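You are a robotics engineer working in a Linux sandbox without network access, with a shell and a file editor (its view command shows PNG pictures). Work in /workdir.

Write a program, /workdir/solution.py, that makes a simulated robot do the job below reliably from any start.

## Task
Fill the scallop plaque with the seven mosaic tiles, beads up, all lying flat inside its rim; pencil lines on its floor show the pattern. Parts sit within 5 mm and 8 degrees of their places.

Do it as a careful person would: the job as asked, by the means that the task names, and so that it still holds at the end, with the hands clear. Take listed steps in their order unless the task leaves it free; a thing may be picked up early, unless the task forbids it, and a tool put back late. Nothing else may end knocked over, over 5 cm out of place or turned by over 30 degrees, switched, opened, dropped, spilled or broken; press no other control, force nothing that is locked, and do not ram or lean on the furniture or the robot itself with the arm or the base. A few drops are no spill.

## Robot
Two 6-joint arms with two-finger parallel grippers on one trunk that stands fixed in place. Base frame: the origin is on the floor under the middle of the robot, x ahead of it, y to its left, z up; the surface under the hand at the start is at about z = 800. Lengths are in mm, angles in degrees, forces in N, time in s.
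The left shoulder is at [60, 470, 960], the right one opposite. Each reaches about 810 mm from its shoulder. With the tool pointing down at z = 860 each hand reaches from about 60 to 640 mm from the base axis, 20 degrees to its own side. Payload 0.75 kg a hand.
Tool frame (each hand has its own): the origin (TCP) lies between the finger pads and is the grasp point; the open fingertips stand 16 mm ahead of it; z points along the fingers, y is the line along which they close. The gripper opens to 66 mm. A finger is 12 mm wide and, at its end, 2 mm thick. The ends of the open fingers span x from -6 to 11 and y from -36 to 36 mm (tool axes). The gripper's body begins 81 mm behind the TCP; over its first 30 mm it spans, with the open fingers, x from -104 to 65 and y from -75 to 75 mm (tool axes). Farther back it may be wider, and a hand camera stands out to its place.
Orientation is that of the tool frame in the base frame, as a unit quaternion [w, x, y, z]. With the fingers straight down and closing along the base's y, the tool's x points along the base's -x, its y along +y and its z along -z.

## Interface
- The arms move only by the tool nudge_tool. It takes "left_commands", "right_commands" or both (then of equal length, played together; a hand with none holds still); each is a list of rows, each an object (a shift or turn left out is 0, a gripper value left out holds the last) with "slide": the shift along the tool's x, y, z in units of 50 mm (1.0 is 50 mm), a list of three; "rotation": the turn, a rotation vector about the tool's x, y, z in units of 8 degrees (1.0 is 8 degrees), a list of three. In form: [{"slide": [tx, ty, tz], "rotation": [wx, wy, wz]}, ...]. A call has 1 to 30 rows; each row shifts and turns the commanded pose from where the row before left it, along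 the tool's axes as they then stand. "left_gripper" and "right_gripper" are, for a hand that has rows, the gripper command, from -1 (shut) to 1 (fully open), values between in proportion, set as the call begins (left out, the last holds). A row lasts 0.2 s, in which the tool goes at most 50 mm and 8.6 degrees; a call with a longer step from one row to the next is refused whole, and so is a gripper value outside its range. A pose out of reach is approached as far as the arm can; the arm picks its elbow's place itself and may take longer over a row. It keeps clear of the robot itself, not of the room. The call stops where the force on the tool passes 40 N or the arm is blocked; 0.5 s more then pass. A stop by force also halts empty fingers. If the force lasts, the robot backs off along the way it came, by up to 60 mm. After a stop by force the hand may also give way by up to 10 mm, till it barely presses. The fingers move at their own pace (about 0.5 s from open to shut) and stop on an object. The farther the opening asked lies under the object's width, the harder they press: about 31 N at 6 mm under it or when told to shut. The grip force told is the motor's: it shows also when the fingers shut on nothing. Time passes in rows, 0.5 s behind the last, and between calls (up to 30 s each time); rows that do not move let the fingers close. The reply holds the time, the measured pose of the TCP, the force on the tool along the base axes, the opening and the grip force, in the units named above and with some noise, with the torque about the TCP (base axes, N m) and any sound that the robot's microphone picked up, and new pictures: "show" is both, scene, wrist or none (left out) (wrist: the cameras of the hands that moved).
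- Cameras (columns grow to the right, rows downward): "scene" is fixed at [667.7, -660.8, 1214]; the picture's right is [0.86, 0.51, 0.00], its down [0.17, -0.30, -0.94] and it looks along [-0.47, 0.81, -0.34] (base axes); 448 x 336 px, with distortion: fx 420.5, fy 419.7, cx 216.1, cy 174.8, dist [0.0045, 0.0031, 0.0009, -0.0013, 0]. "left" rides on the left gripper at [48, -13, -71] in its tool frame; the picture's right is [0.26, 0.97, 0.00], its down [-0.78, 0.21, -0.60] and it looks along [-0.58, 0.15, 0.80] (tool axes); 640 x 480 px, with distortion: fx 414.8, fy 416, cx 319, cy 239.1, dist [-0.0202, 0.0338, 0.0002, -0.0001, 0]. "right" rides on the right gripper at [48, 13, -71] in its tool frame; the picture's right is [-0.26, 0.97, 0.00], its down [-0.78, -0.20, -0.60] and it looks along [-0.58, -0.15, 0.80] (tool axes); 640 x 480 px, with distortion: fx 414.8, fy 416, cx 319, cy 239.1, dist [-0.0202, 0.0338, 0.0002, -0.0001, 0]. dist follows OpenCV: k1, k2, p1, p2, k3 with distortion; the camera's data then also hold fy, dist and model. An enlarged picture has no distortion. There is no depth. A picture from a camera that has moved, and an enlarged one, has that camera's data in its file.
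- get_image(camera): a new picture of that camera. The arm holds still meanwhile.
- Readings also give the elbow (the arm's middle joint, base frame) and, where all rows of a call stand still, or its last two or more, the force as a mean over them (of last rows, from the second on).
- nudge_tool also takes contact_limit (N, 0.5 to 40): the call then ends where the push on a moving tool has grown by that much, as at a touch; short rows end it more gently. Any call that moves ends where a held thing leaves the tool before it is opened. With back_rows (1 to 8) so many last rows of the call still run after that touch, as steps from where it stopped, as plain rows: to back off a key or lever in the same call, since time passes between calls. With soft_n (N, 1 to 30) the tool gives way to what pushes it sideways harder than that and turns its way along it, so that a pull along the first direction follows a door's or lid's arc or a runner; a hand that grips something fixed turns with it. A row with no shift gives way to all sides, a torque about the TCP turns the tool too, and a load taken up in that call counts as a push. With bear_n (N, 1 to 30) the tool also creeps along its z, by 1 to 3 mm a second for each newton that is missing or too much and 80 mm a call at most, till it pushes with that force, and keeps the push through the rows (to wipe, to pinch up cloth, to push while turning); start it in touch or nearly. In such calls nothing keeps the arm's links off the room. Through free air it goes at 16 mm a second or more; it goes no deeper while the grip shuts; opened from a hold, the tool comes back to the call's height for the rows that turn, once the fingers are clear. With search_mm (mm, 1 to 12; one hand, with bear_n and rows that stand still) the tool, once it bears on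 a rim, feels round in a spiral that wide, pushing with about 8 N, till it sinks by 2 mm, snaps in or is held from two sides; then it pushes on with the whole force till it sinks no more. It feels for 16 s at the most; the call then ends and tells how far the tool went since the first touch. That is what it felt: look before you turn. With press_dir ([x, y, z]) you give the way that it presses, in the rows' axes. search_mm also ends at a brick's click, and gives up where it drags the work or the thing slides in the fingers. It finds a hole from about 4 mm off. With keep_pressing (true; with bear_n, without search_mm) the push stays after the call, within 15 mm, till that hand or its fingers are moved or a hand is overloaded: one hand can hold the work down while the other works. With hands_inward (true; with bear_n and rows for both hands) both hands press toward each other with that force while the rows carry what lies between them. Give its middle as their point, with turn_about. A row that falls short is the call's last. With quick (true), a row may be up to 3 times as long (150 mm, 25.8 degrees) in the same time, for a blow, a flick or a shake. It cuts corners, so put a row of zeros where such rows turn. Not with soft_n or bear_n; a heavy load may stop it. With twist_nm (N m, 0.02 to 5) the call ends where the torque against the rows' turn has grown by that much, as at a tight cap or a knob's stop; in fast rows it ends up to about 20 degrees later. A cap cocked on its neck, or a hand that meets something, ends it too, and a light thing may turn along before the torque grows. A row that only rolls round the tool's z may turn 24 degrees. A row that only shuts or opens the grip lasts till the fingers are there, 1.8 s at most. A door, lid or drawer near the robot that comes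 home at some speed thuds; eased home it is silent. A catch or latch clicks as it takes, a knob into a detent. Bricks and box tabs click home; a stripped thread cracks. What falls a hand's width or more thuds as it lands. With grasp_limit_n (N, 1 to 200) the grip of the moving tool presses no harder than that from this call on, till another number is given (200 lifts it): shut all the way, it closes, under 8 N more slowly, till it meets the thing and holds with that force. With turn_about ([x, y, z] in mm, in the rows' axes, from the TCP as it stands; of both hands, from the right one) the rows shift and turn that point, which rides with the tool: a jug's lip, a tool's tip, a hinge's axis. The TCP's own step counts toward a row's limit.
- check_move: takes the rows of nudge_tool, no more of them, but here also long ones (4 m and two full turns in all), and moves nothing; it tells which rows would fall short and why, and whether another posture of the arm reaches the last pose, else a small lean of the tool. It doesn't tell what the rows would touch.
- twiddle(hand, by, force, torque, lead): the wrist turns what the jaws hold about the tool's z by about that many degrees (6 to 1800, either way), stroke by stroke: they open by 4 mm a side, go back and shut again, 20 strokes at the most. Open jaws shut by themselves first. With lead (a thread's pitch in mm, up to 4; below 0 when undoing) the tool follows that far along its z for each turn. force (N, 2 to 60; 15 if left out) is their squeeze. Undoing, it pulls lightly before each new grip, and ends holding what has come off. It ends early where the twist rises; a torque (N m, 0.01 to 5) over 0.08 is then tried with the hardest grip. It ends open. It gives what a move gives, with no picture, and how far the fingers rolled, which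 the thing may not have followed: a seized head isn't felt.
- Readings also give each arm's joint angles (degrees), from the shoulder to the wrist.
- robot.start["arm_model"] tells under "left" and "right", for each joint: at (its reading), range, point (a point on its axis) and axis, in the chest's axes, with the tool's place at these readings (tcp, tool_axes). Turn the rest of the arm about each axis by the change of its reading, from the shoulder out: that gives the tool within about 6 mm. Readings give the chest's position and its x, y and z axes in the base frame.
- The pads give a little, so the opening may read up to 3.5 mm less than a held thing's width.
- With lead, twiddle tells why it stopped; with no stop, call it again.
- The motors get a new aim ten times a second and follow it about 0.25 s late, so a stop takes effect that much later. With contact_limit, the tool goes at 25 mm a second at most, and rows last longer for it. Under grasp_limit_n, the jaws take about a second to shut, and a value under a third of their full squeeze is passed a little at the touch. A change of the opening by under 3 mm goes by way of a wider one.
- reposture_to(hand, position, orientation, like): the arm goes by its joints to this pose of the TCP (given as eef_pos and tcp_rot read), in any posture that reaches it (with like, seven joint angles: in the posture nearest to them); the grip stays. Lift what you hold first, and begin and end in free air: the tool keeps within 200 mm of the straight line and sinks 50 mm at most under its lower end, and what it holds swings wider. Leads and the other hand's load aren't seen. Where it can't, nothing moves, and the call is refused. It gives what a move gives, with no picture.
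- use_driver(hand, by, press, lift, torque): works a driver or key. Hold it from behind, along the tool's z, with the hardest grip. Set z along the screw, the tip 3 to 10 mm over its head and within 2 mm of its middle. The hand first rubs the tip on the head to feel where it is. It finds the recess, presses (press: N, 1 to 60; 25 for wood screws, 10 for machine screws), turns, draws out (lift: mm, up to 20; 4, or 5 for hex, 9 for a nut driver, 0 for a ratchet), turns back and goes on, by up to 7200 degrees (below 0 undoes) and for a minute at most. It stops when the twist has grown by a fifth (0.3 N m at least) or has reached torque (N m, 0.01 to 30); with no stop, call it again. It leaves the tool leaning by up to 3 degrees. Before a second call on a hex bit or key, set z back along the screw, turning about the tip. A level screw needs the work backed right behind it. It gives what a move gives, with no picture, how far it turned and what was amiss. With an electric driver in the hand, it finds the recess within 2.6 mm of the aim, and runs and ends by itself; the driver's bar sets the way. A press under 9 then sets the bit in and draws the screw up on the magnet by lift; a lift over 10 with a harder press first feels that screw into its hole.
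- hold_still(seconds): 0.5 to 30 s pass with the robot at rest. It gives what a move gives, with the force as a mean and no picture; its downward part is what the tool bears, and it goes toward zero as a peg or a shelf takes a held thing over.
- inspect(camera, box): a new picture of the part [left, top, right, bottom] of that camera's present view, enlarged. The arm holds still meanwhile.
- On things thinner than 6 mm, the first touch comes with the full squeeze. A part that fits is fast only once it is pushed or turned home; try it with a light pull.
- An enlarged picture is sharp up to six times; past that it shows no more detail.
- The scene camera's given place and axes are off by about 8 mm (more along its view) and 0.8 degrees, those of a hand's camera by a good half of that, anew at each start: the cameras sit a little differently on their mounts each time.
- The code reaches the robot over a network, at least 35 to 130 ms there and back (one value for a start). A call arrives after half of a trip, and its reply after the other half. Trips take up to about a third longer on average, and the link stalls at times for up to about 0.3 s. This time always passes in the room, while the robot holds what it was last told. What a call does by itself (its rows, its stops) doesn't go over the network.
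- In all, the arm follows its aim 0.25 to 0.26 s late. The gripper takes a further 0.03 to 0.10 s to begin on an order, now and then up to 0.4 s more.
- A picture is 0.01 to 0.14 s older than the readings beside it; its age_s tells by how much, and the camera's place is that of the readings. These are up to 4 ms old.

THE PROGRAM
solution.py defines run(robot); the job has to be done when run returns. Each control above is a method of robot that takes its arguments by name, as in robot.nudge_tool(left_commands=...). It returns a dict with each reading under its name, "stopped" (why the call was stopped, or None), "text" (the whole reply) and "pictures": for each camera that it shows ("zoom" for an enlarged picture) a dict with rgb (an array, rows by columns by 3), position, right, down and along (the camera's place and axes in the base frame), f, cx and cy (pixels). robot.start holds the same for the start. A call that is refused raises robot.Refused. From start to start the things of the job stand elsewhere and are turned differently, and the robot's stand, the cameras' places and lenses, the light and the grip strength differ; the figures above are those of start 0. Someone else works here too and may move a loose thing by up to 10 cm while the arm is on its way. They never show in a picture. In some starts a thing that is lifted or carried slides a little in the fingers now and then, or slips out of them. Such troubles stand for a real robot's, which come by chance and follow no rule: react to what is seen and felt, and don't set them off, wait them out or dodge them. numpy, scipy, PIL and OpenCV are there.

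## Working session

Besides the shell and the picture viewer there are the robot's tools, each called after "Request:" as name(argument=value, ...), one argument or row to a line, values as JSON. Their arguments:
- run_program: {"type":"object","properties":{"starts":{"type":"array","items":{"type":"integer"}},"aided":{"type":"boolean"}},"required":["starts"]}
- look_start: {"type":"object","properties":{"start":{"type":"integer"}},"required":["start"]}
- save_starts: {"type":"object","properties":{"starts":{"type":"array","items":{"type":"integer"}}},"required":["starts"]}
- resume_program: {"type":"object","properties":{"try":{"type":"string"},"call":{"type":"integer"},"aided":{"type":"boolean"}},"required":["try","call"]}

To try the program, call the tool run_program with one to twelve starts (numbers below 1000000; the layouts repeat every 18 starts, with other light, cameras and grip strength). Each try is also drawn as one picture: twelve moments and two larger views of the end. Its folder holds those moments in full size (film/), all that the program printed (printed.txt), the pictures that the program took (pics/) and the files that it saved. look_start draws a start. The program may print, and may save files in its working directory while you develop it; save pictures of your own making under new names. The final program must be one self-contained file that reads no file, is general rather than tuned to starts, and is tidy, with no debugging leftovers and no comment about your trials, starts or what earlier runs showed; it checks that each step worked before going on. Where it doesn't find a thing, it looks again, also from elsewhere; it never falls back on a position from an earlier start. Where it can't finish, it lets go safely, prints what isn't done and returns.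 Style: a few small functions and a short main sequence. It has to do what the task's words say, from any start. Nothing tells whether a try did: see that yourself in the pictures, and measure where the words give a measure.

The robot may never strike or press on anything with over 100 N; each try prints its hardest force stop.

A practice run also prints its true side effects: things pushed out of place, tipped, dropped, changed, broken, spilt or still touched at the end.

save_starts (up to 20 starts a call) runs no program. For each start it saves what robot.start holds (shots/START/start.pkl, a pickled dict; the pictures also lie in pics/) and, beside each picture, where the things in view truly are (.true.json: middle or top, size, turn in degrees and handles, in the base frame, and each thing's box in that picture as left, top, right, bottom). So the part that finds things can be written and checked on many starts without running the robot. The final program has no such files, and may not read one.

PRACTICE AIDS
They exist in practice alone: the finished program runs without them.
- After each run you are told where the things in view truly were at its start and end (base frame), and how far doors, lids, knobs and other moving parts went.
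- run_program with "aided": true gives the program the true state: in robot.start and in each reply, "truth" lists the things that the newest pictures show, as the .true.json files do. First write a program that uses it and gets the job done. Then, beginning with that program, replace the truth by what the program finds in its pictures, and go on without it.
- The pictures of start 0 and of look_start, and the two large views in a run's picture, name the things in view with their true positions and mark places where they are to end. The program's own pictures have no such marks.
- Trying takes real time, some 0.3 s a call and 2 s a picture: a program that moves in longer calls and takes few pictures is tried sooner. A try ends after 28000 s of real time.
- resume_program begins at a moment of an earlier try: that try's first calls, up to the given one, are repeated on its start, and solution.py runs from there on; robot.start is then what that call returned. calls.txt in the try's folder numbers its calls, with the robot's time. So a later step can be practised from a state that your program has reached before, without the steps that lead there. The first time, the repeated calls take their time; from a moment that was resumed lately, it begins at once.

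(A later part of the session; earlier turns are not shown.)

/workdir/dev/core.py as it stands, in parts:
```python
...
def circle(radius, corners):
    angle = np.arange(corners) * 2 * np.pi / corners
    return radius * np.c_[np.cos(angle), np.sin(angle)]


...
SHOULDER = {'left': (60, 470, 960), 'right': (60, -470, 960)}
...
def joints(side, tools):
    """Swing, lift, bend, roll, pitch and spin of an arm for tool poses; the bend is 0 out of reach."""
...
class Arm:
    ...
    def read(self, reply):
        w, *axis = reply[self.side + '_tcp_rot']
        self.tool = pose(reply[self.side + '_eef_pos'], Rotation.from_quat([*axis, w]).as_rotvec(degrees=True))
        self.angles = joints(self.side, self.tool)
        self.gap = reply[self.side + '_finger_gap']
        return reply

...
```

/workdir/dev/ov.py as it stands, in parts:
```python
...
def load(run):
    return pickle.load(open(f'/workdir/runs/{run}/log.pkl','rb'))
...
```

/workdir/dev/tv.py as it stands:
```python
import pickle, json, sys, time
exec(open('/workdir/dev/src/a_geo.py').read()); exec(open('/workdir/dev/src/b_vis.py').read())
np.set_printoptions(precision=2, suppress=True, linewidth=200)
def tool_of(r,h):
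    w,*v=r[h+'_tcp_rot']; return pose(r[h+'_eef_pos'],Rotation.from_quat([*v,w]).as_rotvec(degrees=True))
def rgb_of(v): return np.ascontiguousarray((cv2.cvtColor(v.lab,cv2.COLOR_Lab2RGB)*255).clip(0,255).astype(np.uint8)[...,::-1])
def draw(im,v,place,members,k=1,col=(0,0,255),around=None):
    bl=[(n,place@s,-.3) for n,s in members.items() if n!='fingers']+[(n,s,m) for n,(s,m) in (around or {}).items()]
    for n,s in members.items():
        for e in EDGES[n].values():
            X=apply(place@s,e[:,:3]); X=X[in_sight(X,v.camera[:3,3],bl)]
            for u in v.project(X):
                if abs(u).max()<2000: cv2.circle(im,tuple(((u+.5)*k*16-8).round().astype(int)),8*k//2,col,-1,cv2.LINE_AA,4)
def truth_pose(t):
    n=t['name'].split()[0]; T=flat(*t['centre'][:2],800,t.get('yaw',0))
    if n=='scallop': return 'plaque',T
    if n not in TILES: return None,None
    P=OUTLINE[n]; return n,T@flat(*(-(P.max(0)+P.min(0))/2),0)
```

```bash
cd /workdir/dev; python3 ov.py 013_start3 3 37 39 435 437 439 441 1158 1166 1205 plain; cd ..; f() { awk -v a=$2 -v b=$3 '{n=substr($1,2)+0} n>=a && n<=b' runs/$1/trace.txt | cut -c1-200; }; f 013_start3 1078 1112; echo ...;  f 013_start3 1150 1170
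```

```text
[1078 1329]       step l [428.5 235.7 888.3] err [ 0.1 -0.6 -1.4] [ 0.2  0.4 -0.2] droop [0.3, -1.0, -0.8, -0.0, 0.2, 0.1] 16.4
[1079 1329]  hold green bead [ 2.6 10.5] axis 17.4 yaw 89.7 0.79
[1079 1329] ENTRY green [-0.4  0.7 -0. ] clear -0.61
[1080 1332]       step l [508.   74.1 895. ] err [-0.2  0.  -0.7] [-0.1  0.2  0.4] droop [0.3, -1.1, -0.7, 0.0, 0.1, 0.3] 16.4
[1081 1332]   track green [-0.3  1.1 50.1  0.2  1.9  0.9] clear -1.1 0.09 641 bead [ 2.6 10.2] axis 17.4 yaw 89.6 0.78
[1082 1336]       step l [507.7  73.9 883.8] err [-2.4 -0.4 -8.5] [ 0.8  0.7 -0.1] droop [0.3, -1.8, -0.6, 0.0, -0.1, 0.3] 16.4
[1083 1336]   track green [ 0.4 -1.6 31.3 -0.5  1.   0.1] clear -1.6 0.58 504 bead [ 2.6 10.1] axis 17.4 yaw 89.8 0.77
[1084 1338]       step l [507.3  74.  873.9] err [-1.  -0.5 -2.5] [0.2 0.1 0. ] droop [0.4, -1.9, -0.6, -0.0, -0.1, 0.3] 16.4
[1085 1338]   track green [ 0.9 -0.1 27.6  0.   0.2  0.2] clear -1.5 0.57 490 bead [ 2.7 10. ] axis 17.4 yaw 89.8 0.77
[1086 1340]       step l [507.3  73.7 866.5] err [-0.9 -0.4  1.8] [-0.2 -0.2  0. ] droop [0.4, -0.7, -0.9, -0.0, 0.0, 0.5] 16.4
[1087 1340]   track green [ 1.1  0.  24.5  0.1 -0.1  0.1] clear -1.6 0.57 496 bead [2.7 9.9] axis 17.4 yaw 89.9 0.77
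[1088 1342]       step l [507.4  73.7 860.6] err [-0.5  1.6 -4.8] [0.2 0.4 0. ] droop [0.4, -0.8, -1.0, 0.1, 0.1, 0.4] 16.4
[1089 1342]   track green [-1.5  0.3 12.5  0.3  0.1  0.2] clear -2.0 0.56 464 bead [2.8 9.9] axis 17.4 yaw 89.9 0.77
[1090 1344]       step l [507.4  73.5 855.3] err [-0.2  0.6 -1.4] [ 0.2  0.2 -0.2] droop [0.3, -0.8, -0.9, 0.1, 0.0, 0.3] 16.4
[1091 1344]   track green [-0.3  0.3 10.9 -0.   0.2 -0.1] clear -0.9 0.56 454 bead [2.8 9.8] axis 17.4 yaw 89.9 0.77
[1092 1346]       step l [507.3  73.5 851.8] err [0.1 0.4 0.4] [ 0.   0.  -0.1] droop [0.3, -0.3, -1.0, 0.1, 0.0, 0.3] 16.4
[1093 1346]   track green [-0.2  0.4  8.9  0.1 -0.  -0.2] clear -0.8 0.55 433 bead [2.8 9.9] axis 17.3 yaw 89.8 0.77
[1093 1346] INSERT green False
[1094 1349]       step l [507.1  73.2 865.1] err [ 0.4  0.5 -4.1] [ 0.2  0.3 -0.1] droop [0.3, -0.6, -0.9, 0.2, 0.1, 0.2] 16.4
[1095 1349]   track green [ 0.4  0.7 17.8 -0.9  0.5 -0. ] clear -0.7 0.57 508 bead [2.8 9.9] axis 17.4 yaw 89.8 0.77
[1096 1351]       step l [507.3  73.5 860.2] err [-0.1  1.6 -6.8] [ 0.8  0.4 -0. ] droop [0.3, -1.2, -0.8, 0.1, -0.1, 0.1] 16.4
[1097 1351]   track green [-1.6  0.3 10.2  0.1  0.5  0.1] clear -2.1 0.58 461 bead [2.8 9.8] axis 17.4 yaw 89.8 0.77
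[1098 1353]       step l [507.4  73.3 855.6] err [-0.1  0.4 -1.8] [ 0.1 -0.1 -0.1] droop [0.3, -1.2, -1.1, 0.0, 0.1, 0.2] 16.4
[1099 1353]   track green [-0.1  0.7 10.8  0.3  0.1  0.1] clear -0.6 0.55 430 bead [2.8 9.8] axis 17.4 yaw 89.9 0.76
[1100 1355]       step l [507.7  73.1 852. ] err [-0.3 -0.1  1.4] [-0.1 -0.1 -0. ] droop [0.3, 0.5, -1.4, 0.0, 0.1, 0.2] 16.4
[1101 1355]   track green [ 1.   0.6 10.3  0.3 -0.2  0.1] clear -1.2 0.54 423 bead [2.8 9.8] axis 17.4 yaw 89.9 0.76
[1101 1355] INSERT green False
[1102 1357]       step l [507.2  73.2 864.9] err [ 0.9  0.1 -3.9] [0.1 0.2 0.2] droop [0.2, 0.2, -1.3, 0.1, 0.1, 0.2] 16.4
[1103 1357]   track green [ 0.8  1.  17.5 -0.6  0.5  0.1] clear -1.1 0.55 483 bead [2.8 9.8] axis 17.3 yaw 89.9 0.76
[1104 1359]       step l [507.5  73.6 860. ] err [ 0.4  0.4 -6.3] [0.4 0.1 0.1] droop [0.2, -0.4, -1.2, -0.0, 0.2, 0.3] 16.4
[1105 1359]   track green [-0.3  1.4 10.3  0.4  0.4  0. ] clear -1.4 0.56 444 bead [2.8 9.9] axis 17.3 yaw 89.8 0.77
[1106 1361]       step l [507.2  73.3 855.9] err [-0.5  1.3 -3.6] [ 0.5 -0.   0. ] droop [0.2, -0.4, -1.4, -0.3, 0.4, 0.4] 16.4
[1107 1361]   track green [-1.1 -0.1  9.2  0.2  0.4  0.2] clear -1.7 0.56 447 bead [2.8 9.8] axis 17.4 yaw 89.8 0.77
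[1108 1363]       step l [507.5  73.1 852.1] err [-0.3 -2.5  1.5] [-0.4  0.  -0.4] droop [0.2, -0.5, -1.2, -0.1, 0.4, 0.2] 16.4
[1109 1363]   track green [ 3.7  0.3 10.5  0.1 -0.6 -0.2] clear -3.8 0.52 418 bead [2.8 9.8] axis 17.3 yaw 89.9 0.76
[1109 1363] INSERT green False
[1110 1366]       step l [507.1  73.2 864.8] err [-1.4  1.4 -8.6] [ 0.7  0.6 -0. ] droop [0.2, -1.1, -1.2, -0.1, 0.4, 0.2] 16.4
[1111 1366]   track green [-1.3 -1.7 13.  -1.   1.3  0. ] clear -2.0 0.56 499 bead [2.8 9.8] axis 17.4 yaw 90.0 0.77
[1112 1368]       step l [508.   72.8 859.9] err [-1.2  0.2 -5.7] [0.4 0.5 0.2] droop [0.2, -1.6, -1.1, -0.1, 0.3, 0.3] 16.4
...
[1150 1408]       step l [508.5  73.8 864.2] err [-0.8  0.9 -8.1] [0.5 0.6 0.2] droop [0.2, -1.7, -1.2, 0.1, 0.3, 0.2] 16.4
[1151 1408]   track green [-0.3 -1.1 13.8 -0.5  0.7  0.3] clear -0.9 0.57 486 bead [2.6 8.9] axis 10.9 yaw 89.5 0.73
[1152 1410]       step l [509.2  75.  859.3] err [-0.9 -0.2 -1.8] [-0.1  0.3 -0.2] droop [0.2, -1.7, -1.3, 0.2, 0.4, 0.1] 16.4
[1153 1410]   track green [-0.1 -0.3 15.  -0.2  0.1 -0.3] clear -0.8 0.56 482 bead [2.6 8.9] axis 10.9 yaw 89.5 0.73
[1154 1412]       step l [509.3  74.9 854.9] err [ 0.7 -0.3  1.6] [-0.3 -0.2  0. ] droop [0.2, -1.6, -1.3, 0.2, 0.5, 0.1] 16.4
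[1155 1412]   track green [ 0.2  1.3 13.9  0.3 -0.2  0.1] clear -1.3 0.55 464 bead [2.6 8.9] axis 10.9 yaw 89.5 0.72
[1156 1414]       step l [509.3  74.9 851.3] err [1.2 0.4 4.3] [-0.  -0.5  0.1] droop [0.2, 0.2, -1.3, -0.1, 0.5, 0.2] 16.4
[1157 1414]   track green [-0.6  2.2 13.   0.6 -0.   0.1] clear -2.1 0.57 475 bead [2.6 9. ] axis 10.8 yaw 89.4 0.74
[1157 1414] INSERT green False
[1158 1416]       step l [508.7  74.1 864.3] err [-0.6 -1.7  2.4] [ 0.   0.  -0.1] droop [0.3, 0.2, -0.7, -0.1, -0.0, 0.2] 16.4
[1159 1416]   track green [ 2.5 -0.5 24.2 -0.1 -0.1 -0.2] clear -3.1 0.56 484 bead [2.5 9. ] axis 10.8 yaw 89.5 0.73
[1160 1418]       step l [510.   74.6 859.6] err [ -0.8   1.2 -10.2] [0.4 0.8 0. ] droop [0.2, -1.1, -0.7, 0.2, 0.0, 0.1] 16.4
[1161 1418]   track green [-1.3  0.3  7.  -0.7  0.5  0.1] clear -1.8 0.54 466 bead [2.6 8.9] axis 10.9 yaw 89.4 0.74
[1162 1420]       step l [509.6  74.6 854.4] err [-0.4  1.4 -5.9] [0.5 0.3 0.1] droop [0.2, -1.4, -0.8, 0.1, 0.1, 0.2] 16.4
[1163 1420]   track green [-1.6  0.3  6.  -0.1  0.5  0.2] clear -2.1 0.55 463 bead [2.6 8.9] axis 10.9 yaw 89.4 0.75
[1164 1422]       step l [509.6  74.5 851.2] err [-0.9  0.9 -2.9] [ 0.1  0.1 -0.1] droop [0.2, -1.4, -1.3, 0.1, 0.3, 0.2] 16.4
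[1165 1422]   track green [-0.7  0.   5.7 -0.1 -0.  -0. ] clear -1.3 0.53 440 bead [2.6 8.9] axis 10.9 yaw 89.4 0.73
[1165 1422] INSERT green False
[1166 1424]       step l [508.3  73.9 864.2] err [-0.5 -1.1 -2.1] [ 0.1  0.2 -0.2] droop [0.2, -1.5, -1.1, 0.2, 0.3, 0.1] 16.4
[1167 1424]   track green [ 1.8 -0.9 19.5 -0.1  0.3 -0.2] clear -2.6 0.57 498 bead [2.6 9. ] axis 10.8 yaw 89.5 0.73
[1167 1424] SETBACK the green tile does not go in
[1168 1426]       step l [508.3  72.2 887. ] err [ 0.3  0.1 -2.9] [ 0.2  0.1 -0.2] droop [0.2, -1.6, -1.1, 0.2, 0.3, 0.1] 16.4
[1169 1429]       step l [432.5 235.3 886.8] err [ 3.  -0.4  3.1] [-0.1 -0.7  0.1] droop [0.2, -1.6, -0.9, 0.0, 0.4, 0.2] 16.4
[1170 1429]  hold green bead [2.2 9.5] axis 10.6 yaw 89.2 0.80Traceback (most recent call last):
  File "/workdir/dev/ov.py", line 18, in <module>
    ims=[overlay(L,int(n),k,'plain' in sys.argv) for n in sys.argv[3:] if n.isdigit()]
         ~~~~~~~^^^^^^^^^^^^^^^^^^^^^^^^^^^^^^^^
  File "/workdir/dev/ov.py", line 7, in overlay
    tag=[t for t in L['views'] if t[0]==n][0]; v=view_of(L,tag); im=cv2.resize(rgb_of(v),None,fx=k,fy=k,interpolation=cv2.INTER_CUBIC); best={}
        ~~~~~~~~~~~~~~~~~~~~~~~~~~~~~~~~~~^^^
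IndexError: list index out of range
```

View /workdir/dev/v.png

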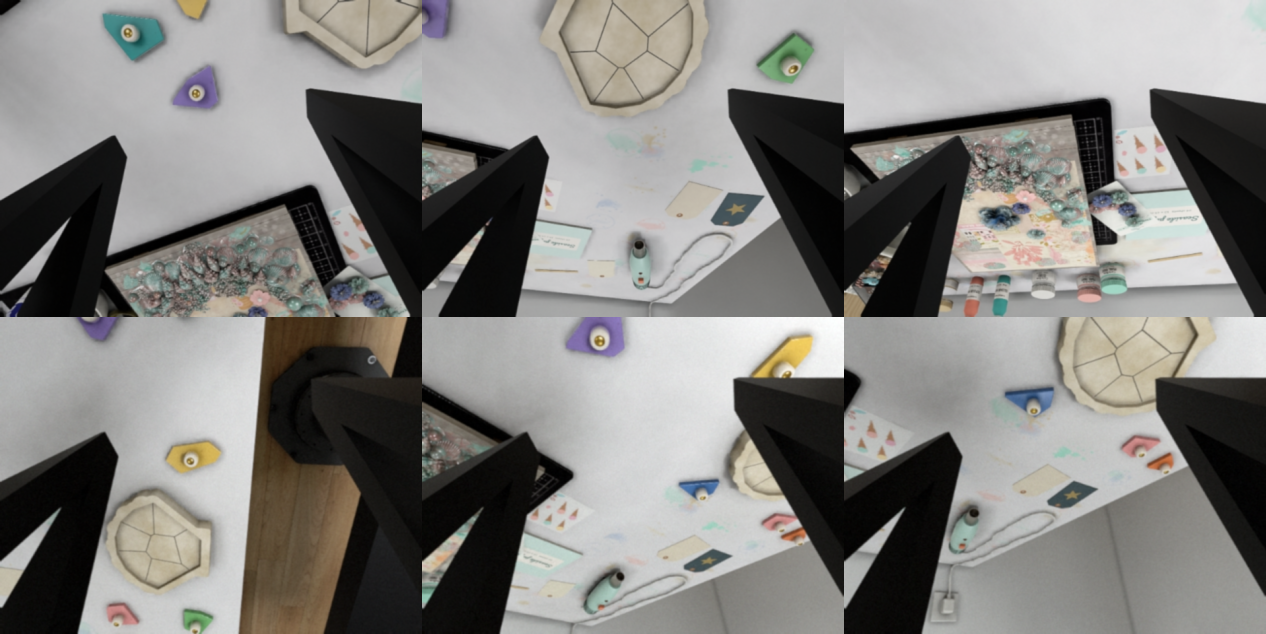

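```bash
cd /workdir; f() { awk -v a=$2 -v b=$3 '{n=substr($1,2)+0} n>=a && n<=b' runs/$1/trace.txt | cut -c1-200; }; f 013_start3 464 1205 | grep -E "track|hold" | awk '{for(i=1;i<=NF;i++) if($i=="bead"){print $1,$(i-2),$(i-1),$(i+1),$(i+2),$(i+3),$(i+4),$(i+5)}}' | awk 'NR%8==0' | head -60; cd dev; sed -i 's/tag=\[t for t in L\[.views.\] if t\[0\]==n\]\[0\]/tag=[t for t in L["views"] if t[0]>=n][0]; n=tag[0]/' ov.py; python3 ov.py 013_start3 3 39 435 437 439 441 1083 1141 1167 1205 plain
```

```text
[478 0.78 649 [ 2.3 12.7] axis 16.5
[494 0.77 525 [ 2.9 11.7] axis 16.4
[510 0.74 677 [ 2.3 12.7] axis 16.3
[526 0.72 648 [ 2.4 12.6] axis 16.5
[542 0.70 680 [ 2.3 12.7] axis 16.3
[590 0.34 384 [ 3.8 10.2] axis -9.1
[606 0.68 355 [ 3.9 10.1] axis -9.0
[622 0.68 358 [ 3.9 10.1] axis -9.2
[638 0.65 353 [ 3.8 10.1] axis -9.1
[654 0.64 366 [ 3.9 10.1] axis -9.3
[670 0.66 360 [ 3.8 10.2] axis -9.1
[718 0.74 326 [ 3.6 10.5] axis -17.1
[734 0.70 311 [ 3.6 10.4] axis -17.1
[750 0.70 308 [ 3.7 10.4] axis -17.1
[766 0.68 308 [ 3.7 10.4] axis -17.1
[782 0.69 319 [ 3.6 10.4] axis -17.1
[798 0.68 310 [ 3.7 10.3] axis -17.2
[845 0.66 337 [1.7 8.7] axis -15.0 yaw
[861 0.65 321 [ 3.1 15. ] axis
[877 0.66 339 [ 3.1 15.2] axis -14.5
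[893 0.67 329 [ 3. 15.3] axis -14.6
[909 0.67 357 [ 3. 15.3] axis -14.7
[925 hold green [ 3.2 14.9] axis -14.6
[971 0.58 329 [ 2.9 12.8] axis -16.4
[987 0.59 331 [ 2.9 12.9] axis -16.2
[1003 0.60 340 [ 2.8 13. ] axis
[1019 0.60 344 [ 2.9 13. ] axis
[1035 0.61 334 [ 2.8 13. ] axis
[1081 0.09 641 [ 2.6 10.2] axis 17.4
[1097 0.58 461 [2.8 9.8] axis 17.4 yaw
[1113 0.54 445 [2.8 9.8] axis 17.4 yaw
[1129 0.54 450 [2.8 9.8] axis 17.4 yaw
[1145 0.56 479 [2.6 9. ] axis 11.0
[1161 0.54 466 [2.6 8.9] axis 10.9 yaw
```

View /workdir/dev/v.png

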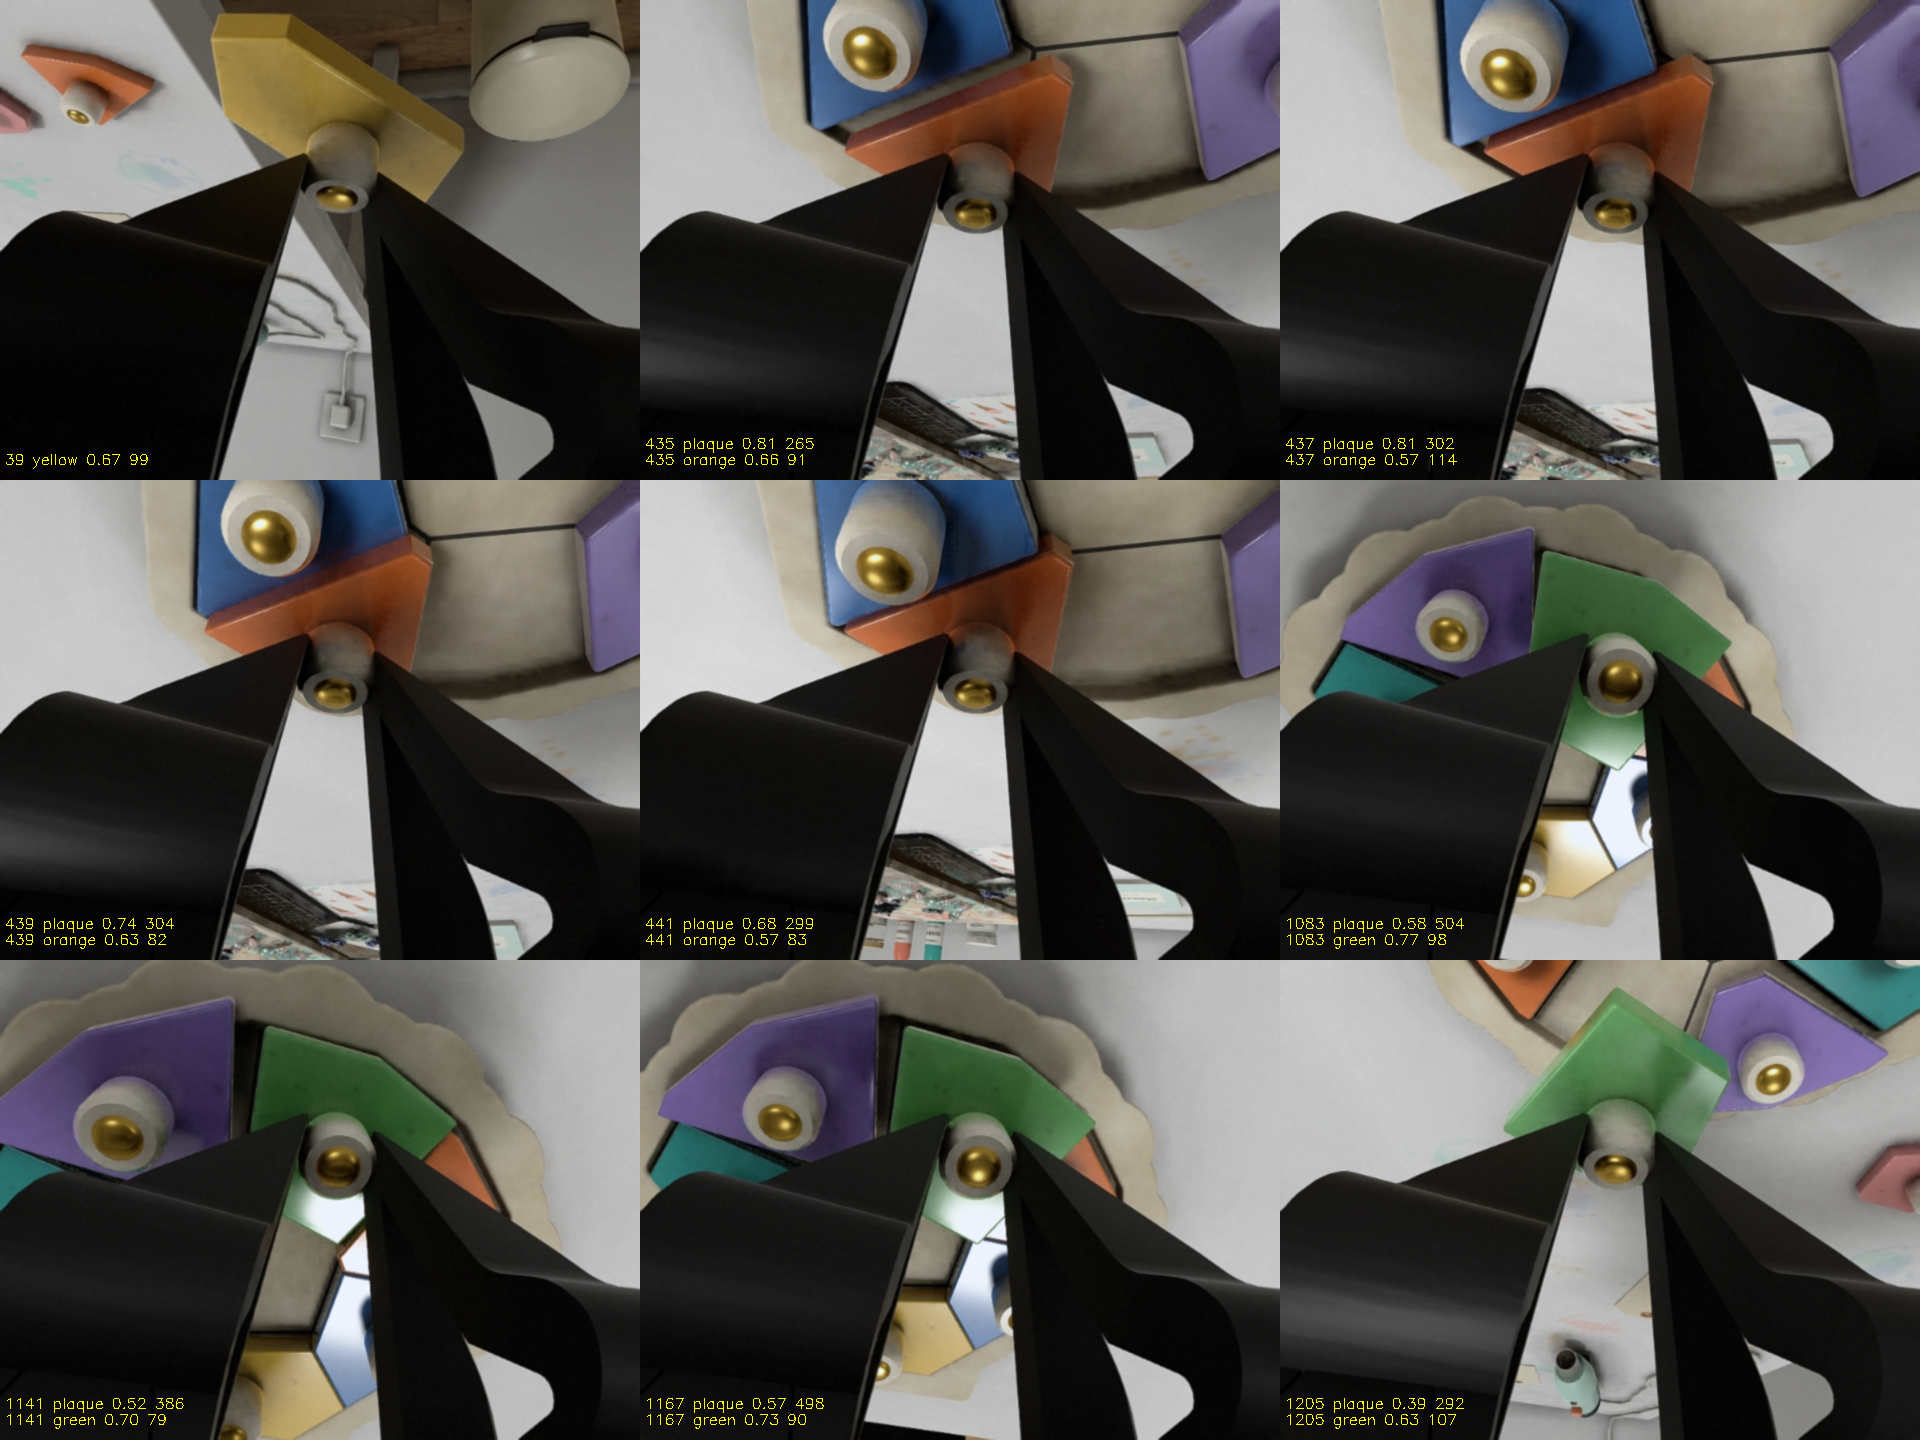

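```bash
cd /workdir/dev; cat > c1.py <<'EOF'
import pickle,sys,numpy as np
exec(open('/workdir/dev/core.py').read())
np.set_printoptions(precision=2, suppress=True, linewidth=200)
D={}
for run in sys.argv[1:]:
    L=pickle.load(open(f'/workdir/runs/{run}/log.pkl','rb'))
    for side in SHOULDER:
        rows=[]; prev=None
        for n,s,goal,aim,ang,droop,learn in L['steps']:
            if s!=side: continue
            if prev is not None: rows.append(dict(n=n,goal=joints(s,goal),aim=aim,ang=ang,start=prev,learn=learn,gap=L['calls'][n-1][2][s+'_finger_gap'],k=L['calls'][n-1][1]))
            prev=ang
        D[run,side]=rows
pickle.dump(D,open('/tmp/steps.pkl','wb'))
for key,rows in D.items():
    R=[r for r in rows if r['learn']]
    if len(R)<25: continue
    lead=np.array([r['aim']-r['ang'] for r in R]); mv=np.array([r['ang']-r['start'] for r in R]); q=np.radians([r['ang'] for r in R])
    print(key,len(R))
    for j in range(6):
        p=mv[:,j]>.3; m=mv[:,j]<-.3
        ps=p&(mv[:,j]<3); ms=m&(mv[:,j]>-3)
        f=lambda a: '%5.2f+-%.2f(%3d)'%(np.mean(a),np.std(a),len(a)) if len(a) else ' '*16
        print('  j',j,'plus',f(lead[p,j]),'minus',f(lead[m,j]),' small plus',f(lead[ps,j]),'minus',f(lead[ms,j]))
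EOF
python3 c1.py 013_start0 013_start3 013_start7 013_start9
```

```text
('013_start0', 'left') 129
  j 0 plus  0.19+-0.15( 22) minus -0.10+-0.11( 18)  small plus  0.17+-0.07( 10) minus -0.06+-0.11(  6)
  j 1 plus -0.12+-0.27( 79) minus -2.11+-0.57( 35)  small plus -0.11+-0.26( 64) minus -2.57+-0.40( 11)
  j 2 plus -0.16+-0.27( 58) minus -0.93+-0.38( 44)  small plus -0.19+-0.24( 46) minus -0.91+-0.25( 19)
  j 3 plus  0.08+-0.18( 27) minus -0.15+-0.13( 23)  small plus  0.02+-0.18( 17) minus -0.10+-0.14( 15)
  j 4 plus  0.19+-0.23( 34) minus -0.13+-0.29( 86)  small plus  0.18+-0.31(  8) minus -0.13+-0.27( 65)
  j 5 plus  0.23+-0.23( 21) minus -0.18+-0.21( 39)  small plus  0.08+-0.15(  9) minus -0.08+-0.18( 21)
('013_start0', 'right') 35
  j 0 plus  0.06+-0.12(  9) minus -0.17+-0.14(  6)  small plus  0.13+-0.07(  2) minus -0.09+-0.09(  2)
  j 1 plus -0.27+-0.23( 22) minus -2.07+-0.56( 11)  small plus -0.34+-0.21( 12) minus -2.55+-0.16(  5)
  j 2 plus -0.07+-0.22( 14) minus -0.96+-0.38( 17)  small plus -0.12+-0.23( 10) minus -0.91+-0.24(  7)
  j 3 plus  0.08+-0.15(  6) minus -0.08+-0.14(  9)  small plus  0.07+-0.16(  5) minus -0.08+-0.14(  9)
  j 4 plus  0.28+-0.31( 13) minus -0.14+-0.22( 21)  small plus                  minus -0.08+-0.18( 14)
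  j 5 plus  0.17+-0.20( 10) minus -0.09+-0.16(  8)  small plus  0.30+-0.19(  5) minus  0.04+-0.00(  1)
('013_start3', 'left') 506
  j 0 plus  0.30+-0.12( 45) minus  0.04+-0.13( 51)  small plus  0.31+-0.11( 22) minus  0.04+-0.14( 23)
  j 1 plus -0.15+-0.27(175) minus -2.38+-0.52(121)  small plus -0.13+-0.25(145) minus -2.65+-0.42( 67)
  j 2 plus -0.39+-0.40(237) minus -1.17+-0.44(183)  small plus -0.42+-0.39(192) minus -1.18+-0.40(131)
  j 3 plus -0.03+-0.20(143) minus -0.18+-0.22(135)  small plus -0.04+-0.19(119) minus -0.18+-0.23(108)
  j 4 plus  0.29+-0.29(166) minus -0.05+-0.30(303)  small plus  0.31+-0.31( 90) minus -0.04+-0.29(252)
  j 5 plus  0.29+-0.27(150) minus  0.09+-0.24(137)  small plus  0.27+-0.27(116) minus  0.13+-0.20(105)
('013_start3', 'right') 34
  j 0 plus  0.15+-0.13(  7) minus -0.35+-0.08(  6)  small plus  0.14+-0.19(  2) minus -0.35+-0.02(  2)
  j 1 plus -0.32+-0.18( 20) minus -2.41+-0.66( 13)  small plus -0.36+-0.10( 13) minus -2.77+-0.17(  7)
  j 2 plus  0.25+-0.33( 14) minus -0.67+-0.21( 14)  small plus  0.16+-0.17(  8) minus -0.81+-0.12(  6)
  j 3 plus  0.15+-0.17(  6) minus -0.03+-0.19(  8)  small plus  0.15+-0.17(  6) minus -0.03+-0.19(  8)
  j 4 plus  0.13+-0.23( 11) minus -0.34+-0.24( 22)  small plus                  minus -0.31+-0.18( 14)
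  j 5 plus  0.04+-0.19(  8) minus -0.13+-0.20(  9)  small plus  0.07+-0.21(  3) minus -0.06+-0.22(  4)
('013_start7', 'left') 77
  j 0 plus  0.09+-0.21( 11) minus -0.21+-0.14( 20)  small plus -0.02+-0.06(  2) minus -0.31+-0.09(  7)
  j 1 plus -0.19+-0.26( 42) minus -2.22+-0.63( 22)  small plus -0.20+-0.27( 30) minus -2.57+-0.64(  8)
  j 2 plus  0.04+-0.36( 38) minus -0.86+-0.37( 29)  small plus  0.01+-0.36( 28) minus -0.95+-0.50( 11)
  j 3 plus  0.13+-0.16( 16) minus -0.09+-0.20( 25)  small plus  0.13+-0.16( 10) minus -0.03+-0.21( 16)
  j 4 plus  0.15+-0.26( 22) minus -0.20+-0.27( 54)  small plus  0.37+-0.21(  4) minus -0.19+-0.28( 41)
  j 5 plus  0.02+-0.29( 32) minus -0.32+-0.27( 25)  small plus -0.02+-0.32( 21) minus -0.33+-0.22( 13)
('013_start7', 'right') 54
  j 0 plus  0.08+-0.13( 12) minus -0.07+-0.19( 10)  small plus  0.01+-0.13(  4) minus -0.02+-0.07(  3)
  j 1 plus -0.34+-0.26( 28) minus -2.30+-0.66( 15)  small plus -0.33+-0.27( 19) minus -2.69+-0.32(  5)
  j 2 plus  0.21+-0.29( 28) minus -0.59+-0.41( 18)  small plus  0.22+-0.31( 18) minus -0.68+-0.24(  7)
  j 3 plus  0.17+-0.14( 13) minus -0.08+-0.14( 15)  small plus  0.14+-0.15(  8) minus -0.05+-0.11( 11)
  j 4 plus  0.01+-0.30( 14) minus -0.34+-0.28( 38)  small plus -0.36+-0.00(  1) minus -0.34+-0.26( 26)
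  j 5 plus  0.26+-0.27( 20) minus -0.05+-0.25( 12)  small plus  0.22+-0.18( 11) minus  0.11+-0.15(  5)
('013_start9', 'left') 125
  j 0 plus  0.21+-0.15( 32) minus -0.18+-0.11( 19)  small plus  0.19+-0.13( 20) minus -0.20+-0.08(  5)
  j 1 plus -0.34+-0.26( 81) minus -2.10+-0.57( 33)  small plus -0.36+-0.23( 66) minus -2.47+-0.49( 11)
  j 2 plus  0.37+-0.26( 59) minus -0.60+-0.36( 36)  small plus  0.37+-0.25( 42) minus -0.56+-0.26( 13)
  j 3 plus  0.10+-0.17( 30) minus -0.11+-0.16( 30)  small plus  0.07+-0.16( 21) minus -0.08+-0.15( 20)
  j 4 plus  0.10+-0.26( 29) minus -0.36+-0.27( 90)  small plus -0.09+-0.36(  2) minus -0.37+-0.28( 70)
  j 5 plus  0.20+-0.22( 36) minus -0.10+-0.22( 36)  small plus  0.13+-0.18( 20) minus -0.05+-0.22( 21)
('013_start9', 'right') 36
  j 0 plus  0.15+-0.15(  9) minus -0.25+-0.18(  5)  small plus  0.02+-0.00(  1) minus                 
  j 1 plus -0.18+-0.22( 23) minus -2.40+-0.70( 11)  small plus -0.15+-0.12( 15) minus -3.09+-0.04(  4)
  j 2 plus -0.14+-0.33( 14) minus -0.68+-0.40( 15)  small plus -0.35+-0.19(  8) minus -0.55+-0.17(  2)
  j 3 plus  0.04+-0.12(  9) minus -0.07+-0.10( 10)  small plus  0.00+-0.12(  6) minus -0.02+-0.06(  7)
  j 4 plus  0.02+-0.32( 13) minus -0.15+-0.25( 20)  small plus -0.22+-0.00(  1) minus -0.09+-0.26( 11)
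  j 5 plus  0.05+-0.32( 12) minus -0.33+-0.24(  9)  small plus -0.12+-0.38(  5) minus -0.21+-0.17(  3)
```

```bash
cd /workdir; f() { awk -v a=$2 -v b=$3 '{n=substr($1,2)+0} n>=a && n<=b' runs/$1/trace.txt | cut -c1-200; }; f 013_start3 836 925 | grep track | cut -c1-120; cd dev; python3 ov.py 013_start3 4 845 853 857 861 885 915 923 959 plain top
```

```text
[837 1054]   track green [-3.2 -0.8 48.   2.5  0.8  0.2] clear -3.8 0.27 385 bead [1.7 8.5] axis -15.7 yaw -75.7 0.75
[839 1057]   track green [-0.6  0.4 41.1  0.4 -0.3 -0.1] clear -1.2 0.65 318 bead [1.7 8.6] axis -15.5 yaw -75.8 0.72
[841 1059]   track green [ 0.  -0.8 28.4 -0.8  0.3 -1.1] clear -1.3 0.63 352 bead [1.7 8.7] axis -15.3 yaw -75.8 0.73
[843 1062]   track green [ 0.6  1.5 20.5 -0.1 -0.2 -0.2] clear -1.5 0.64 323 bead [1.7 8.7] axis -15.2 yaw -75.8 0.73
[845 1064]   track green [-1.1  2.4 17.9 -0.1 -1.2 -0.5] clear -2.6 0.66 337 bead [1.7 8.7] axis -15.0 yaw -75.8 0.73
[847 1066]   track green [ 0.1  3.8 24.2  0.8 -1.1  0.4] clear -3.8 0.65 333 bead [1.7 8.6] axis -15.0 yaw -75.9 0.73
[849 1068]   track green [-0.9  1.1  7.   0.   0.3  0.2] clear -1.3 0.66 286 bead [1.7 8.7] axis -14.9 yaw -75.9 0.72
[851 1070]   track green [ 1.4  0.1 17.9 -0.4 -0.1  0.1] clear -1.8 0.67 328 bead [1.7 8.6] axis -14.9 yaw -75.9 0.72
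[853 1072]   track green [-1.2 -2.  11.8 -0.3  0.1 -0.1] clear -2.0 0.64 361 bead [1.6 8.8] axis -14.9 yaw -75.9 0.72
[855 1074]   track green [ 1.3  2.7 14.1  1.4 -0.9 -3. ] clear -3.9 0.66 309 bead [ 3.4 13.9] axis -13.8 yaw -78.7 0.69
[857 1076]   track green [-1.   0.8 10.5  0.3  0.1  0.1] clear -1.5 0.68 325 bead [ 3.2 14.8] axis -13.9 yaw -78.8 0.72
[859 1078]   track green [-1.4 -1.2 13.  -0.6  0.3  0.4] clear -1.9 0.68 341 bead [ 3.  15.3] axis -14.2 yaw -78.8 0.71
[861 1081]   track green [ 1.7  1.9 30.   1.  -0.9  0.7] clear -2.4 0.65 321 bead [ 3.1 15. ] axis -14.3 yaw -78.7 0.69
[863 1083]   track green [ 0.2  3.7 22.   0.6 -1.  -0.1] clear -3.7 0.66 335 bead [ 3.1 15.2] axis -14.6 yaw -78.7 0.70
[865 1085]   track green [-0.5  1.5 12.   0.4 -0.3 -0.3] clear -1.5 0.68 319 bead [ 3.1 15.1] axis -14.6 yaw -78.8 0.72
[867 1087]   track green [ 0.7  1.7 26.3  0.3 -0.2  0.6] clear -1.8 0.65 340 bead [ 3.1 15.1] axis -14.5 yaw -78.7 0.70
[869 1089]   track green [-0.4 -0.7 14.  -0.5  0.3 -0.1] clear -1.1 0.69 341 bead [ 3.  15.4] axis -14.7 yaw -78.8 0.73
[871 1091]   track green [-1.  -1.2  8.1 -0.4  0.3 -0.1] clear -1.7 0.66 329 bead [ 3.  15.3] axis -14.8 yaw -78.7 0.71
[873 1093]   track green [ 0.2  0.7 18.6  0.6 -0.7 -0.2] clear -0.8 0.67 333 bead [ 3.  15.3] axis -14.7 yaw -78.8 0.71
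[875 1096]   track green [ 0.2  1.4 28.7  0.7 -0.6  0.3] clear -1.4 0.65 349 bead [ 3.1 15.1] axis -14.6 yaw -78.7 0.69
[877 1097]   track green [ 0.2  0.8 22.8  0.6 -0.6 -0.1] clear -0.8 0.66 339 bead [ 3.1 15.2] axis -14.5 yaw -78.7 0.71
[879 1099]   track green [-0.5  2.1 14.7  0.4 -0.4 -0.2] clear -2.1 0.67 325 bead [ 3.  15.2] axis -14.5 yaw -78.8 0.72
[881 1101]   track green [-2.3 -1.   5.   0.   0.4  0.3] clear -2.9 0.63 287 bead [ 3.  15.4] axis -14.6 yaw -78.7 0.72
[883 1103]   track green [-0.9 -2.2 17.5 -0.9  0.2 -0.3] clear -1.7 0.69 353 bead [ 3.  15.5] axis -14.8 yaw -78.7 0.72
[885 1105]   track green [-1.3  0.4 14.4 -0.1  0.1  0.2] clear -1.8 0.67 333 bead [ 3.  15.4] axis -14.7 yaw -78.8 0.71
[887 1107]   track green [ 1.6  3.4 18.7  0.6 -0.5 -0. ] clear -3.5 0.68 314 bead [ 3.1 15.1] axis -14.7 yaw -78.8 0.72
[889 1109]   track green [ 0.1  0.5 13.  -0.1 -0.2 -0.1] clear -0.5 0.69 323 bead [ 3.  15.2] axis -14.8 yaw -78.8 0.72
[891 1111]   track green [-1.5  0.1 20.8 -0.2 -0.1  0.3] clear -2.0 0.67 375 bead [ 3.  15.3] axis -14.7 yaw -78.8 0.71
[893 1113]   track green [-1.4 -0.1 15.1  0.2  0.1  0.1] clear -1.9 0.67 329 bead [ 3.  15.3] axis -14.6 yaw -78.8 0.70
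[895 1115]   track green [ 0.8  1.2 15.5  0.3 -0.4 -0.2] clear -1.2 0.69 327 bead [ 3.1 15.2] axis -14.9 yaw -78.8 0.72
[897 1117]   track green [-1.  -0.2  7.8  0.4 -0.1 -0.2] clear -1.7 0.67 319 bead [ 3.1 15.2] axis -14.7 yaw -78.7 0.71
[899 1119]   track green [ 1.2  0.7 26.2  0.2 -0.3  0.3] clear -1.5 0.67 341 bead [ 3.1 15.2] axis -14.6 yaw -78.7 0.71
[901 1121]   track green [-0.6 -1.  15.7 -0.2  0.  -0.1] clear -1.3 0.68 340 bead [ 3.  15.5] axis -14.8 yaw -78.8 0.71
[903 1123]   track green [ 0.1  1.4 15.5  0.5 -0.2 -0.1] clear -1.4 0.68 326 bead [ 3.  15.3] axis -14.8 yaw -78.9 0.71
[905 1125]   track green [ 1.5  0.7 14.6  0.2 -0.6 -0. ] clear -1.6 0.69 328 bead [ 3.1 15.2] axis -14.9 yaw -78.8 0.72
[907 1127]   track green [-3.2 -1.6 14.8 -0.2  0.4  0.3] clear -3.8 0.68 371 bead [ 3.  15.3] axis -14.8 yaw -78.7 0.71
[909 1129]   track green [-0.4  1.2 21.2  0.5 -0.2  0.4] clear -1.2 0.67 357 bead [ 3.  15.3] axis -14.7 yaw -78.7 0.71
[911 1131]   track green [-1.1  0.8 12.3 -0.2 -0.2 -0.2] clear -1.7 0.69 320 bead [ 3.  15.4] axis -14.8 yaw -78.8 0.73
[913 1133]   track green [-0.9  0.8  9.7  0.  -0.2 -0.1] clear -1.4 0.68 319 bead [ 3.1 15.2] axis -14.8 yaw -78.8 0.71
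[915 1136]   track green [-0.9  0.  17.2 -0.1  0.1  0.2] clear -1.4 0.68 342 bead [ 3.  15.3] axis -14.6 yaw -78.8 0.71
[917 1138]   track green [-0.9 -0.  14.  -0.2  0.2  0.1] clear -1.5 0.67 333 bead [ 3.  15.5] axis -14.8 yaw -78.8 0.70
[919 1140]   track green [ 0.9  2.  26.3  1.2 -0.9  0. ] clear -2.0 0.66 323 bead [ 3.1 15.2] axis -14.7 yaw -78.7 0.69
[921 1142]   track green [-0.3  4.4 22.4  1.1 -1.2 -0. ] clear -4.4 0.67 324 bead [ 3.1 15.1] axis -14.6 yaw -78.7 0.70
[923 1144]   track green [-1.8  0.6 23.   0.1  0.1  0.1] clear -2.3 0.68 375 bead [ 3.1 15.2] axis -14.5 yaw -78.7 0.72
```

View /workdir/dev/v.png

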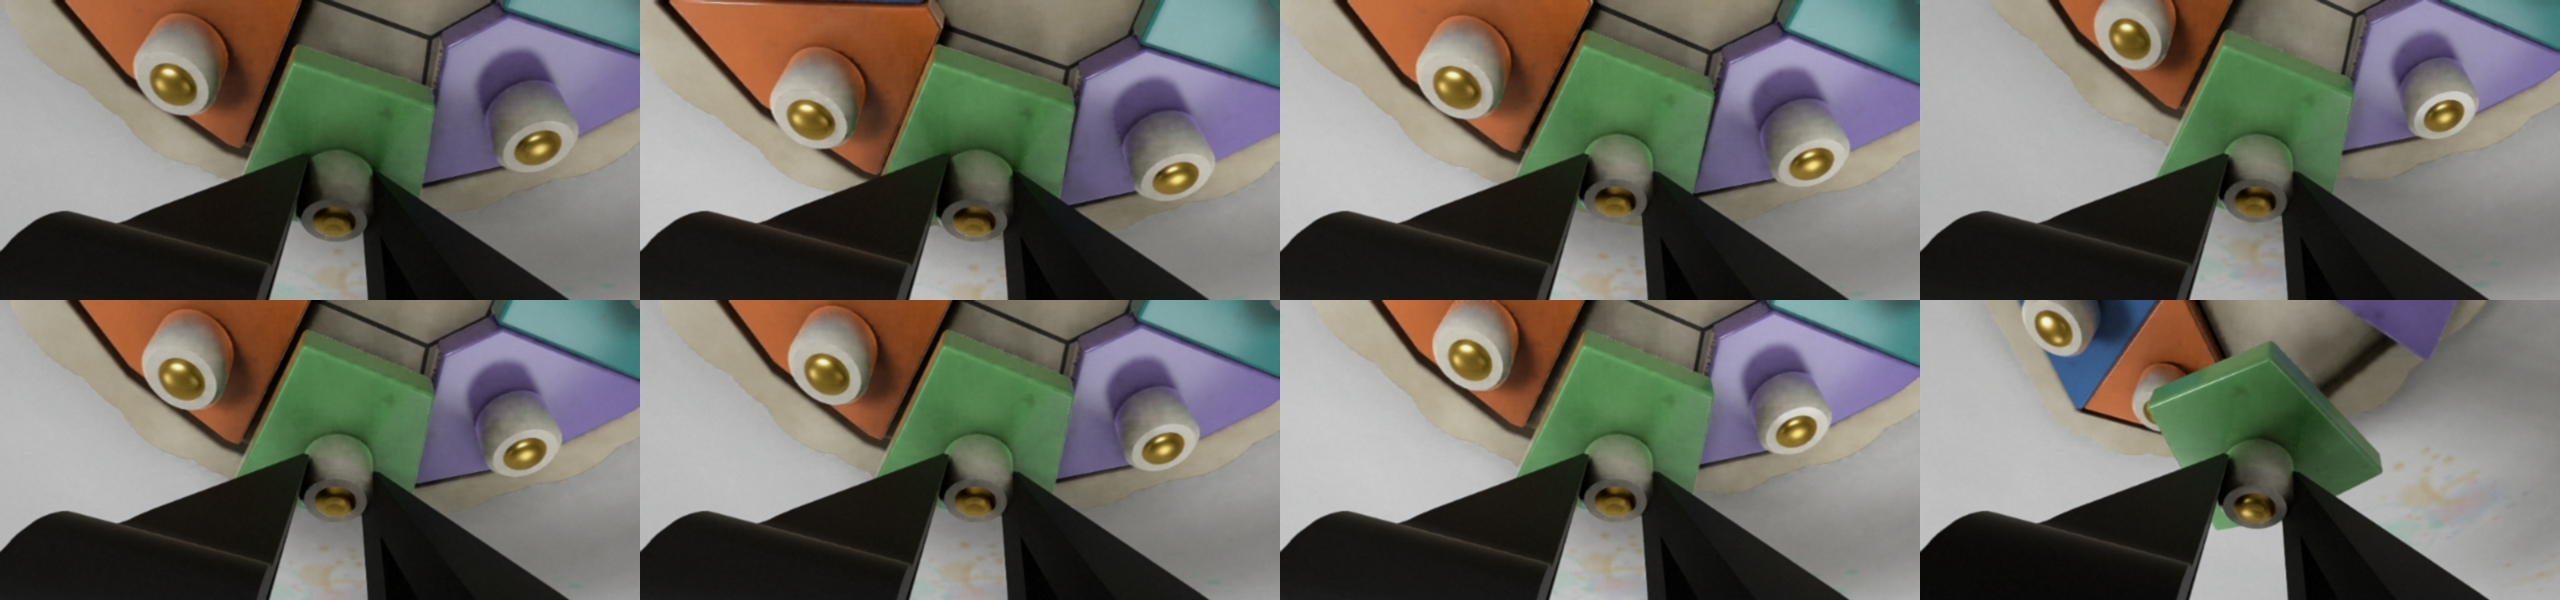

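```bash
cd /workdir/dev; cat > c2.py <<'EOF'
import pickle,sys,numpy as np,cv2
np.set_printoptions(precision=2, suppress=True, linewidth=200)
D=pickle.load(open('/tmp/steps.pkl','rb'))
R=[r for r in D['013_start3','left'] if r['learn']]
lead=np.array([r['aim']-r['ang'] for r in R]); mv=np.array([r['ang']-r['start'] for r in R]); q=np.array([r['ang'] for r in R]); n=np.array([r['n'] for r in R])
im=np.full((6*220,1500,3),255,np.uint8)
def sc(j,col,x,y,xr,yr,c):
    for a,b,cc in zip(x,y,c):
        u=int(col*500+10+480*(a-xr[0])/(xr[1]-xr[0])); v=int(j*220+210-200*(b-yr[0])/(yr[1]-yr[0]))
        if col*500<=u<col*500+500 and j*220<=v<j*220+220: cv2.circle(im,(u,v),2,cc,-1)
    cv2.rectangle(im,(col*500,j*220),(col*500+499,j*220+219),(0,0,0)); cv2.putText(im,'j%d x %.1f..%.1f y %.1f..%.1f'%(j,*xr,*yr),(col*500+5,j*220+15),0,.45,(0,0,0))
for j in range(6):
    c=[(0,0,255) if m>.2 else (255,0,0) if m<-.2 else (0,170,0) for m in mv[:,j]]
    yr=(-3.5,1) if j==1 else (-2.5,1) if j==2 else (-1,1)
    sc(j,0,q[:,j],lead[:,j],np.percentile(q[:,j],[2,98]),yr,c)
    sc(j,1,mv[:,j],lead[:,j],(-4,4),yr,c)
    sc(j,2,n,lead[:,j],(460,830),yr,c)
cv2.imwrite('v.png',im)
# spectrum of residual vs angle
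for j in range(6):
    m=abs(mv[:,j])>.25; s=np.sign(mv[m,j]); y=lead[m,j]; X=np.c_[np.ones(m.sum()),s]; y=y-X@np.linalg.lstsq(X,y,rcond=None)[0]
    fs=np.linspace(.02,6,6000); P=np.array([abs((y*np.exp(2j*np.pi*f*q[m,j])).mean())*2 for f in fs]); k=P.argsort()[::-1][0]
    Pa=np.array([abs((y*np.exp(2j*np.pi*f*(q[m,j]+lead[m,j]))).mean())*2 for f in fs]); ka=Pa.argmax()
    print(j,m.sum(),'std',y.std().round(2),'best period',(1/fs[k]).round(3),'amp',P[k].round(2),'| vs aim',(1/fs[ka]).round(3),Pa[ka].round(2),'lag1',np.corrcoef(y[1:],y[:-1])[0,1].round(2))
EOF
python3 c2.py
```

```text
0 108 std 0.13 best period 0.172 amp 0.06 | vs aim 40.025 0.06 lag1 0.48
1 305 std 0.4 best period 50.0 amp 0.28 | vs aim 50.0 0.29 lag1 0.45
2 438 std 0.42 best period 37.067 amp 0.16 | vs aim 37.067 0.15 lag1 0.45
3 299 std 0.21 best period 11.264 amp 0.07 | vs aim 11.264 0.09 lag1 0.26
4 477 std 0.29 best period 0.205 amp 0.07 | vs aim 50.0 0.08 lag1 0.31
5 310 std 0.25 best period 17.277 amp 0.1 | vs aim 17.277 0.11 lag1 0.28
```

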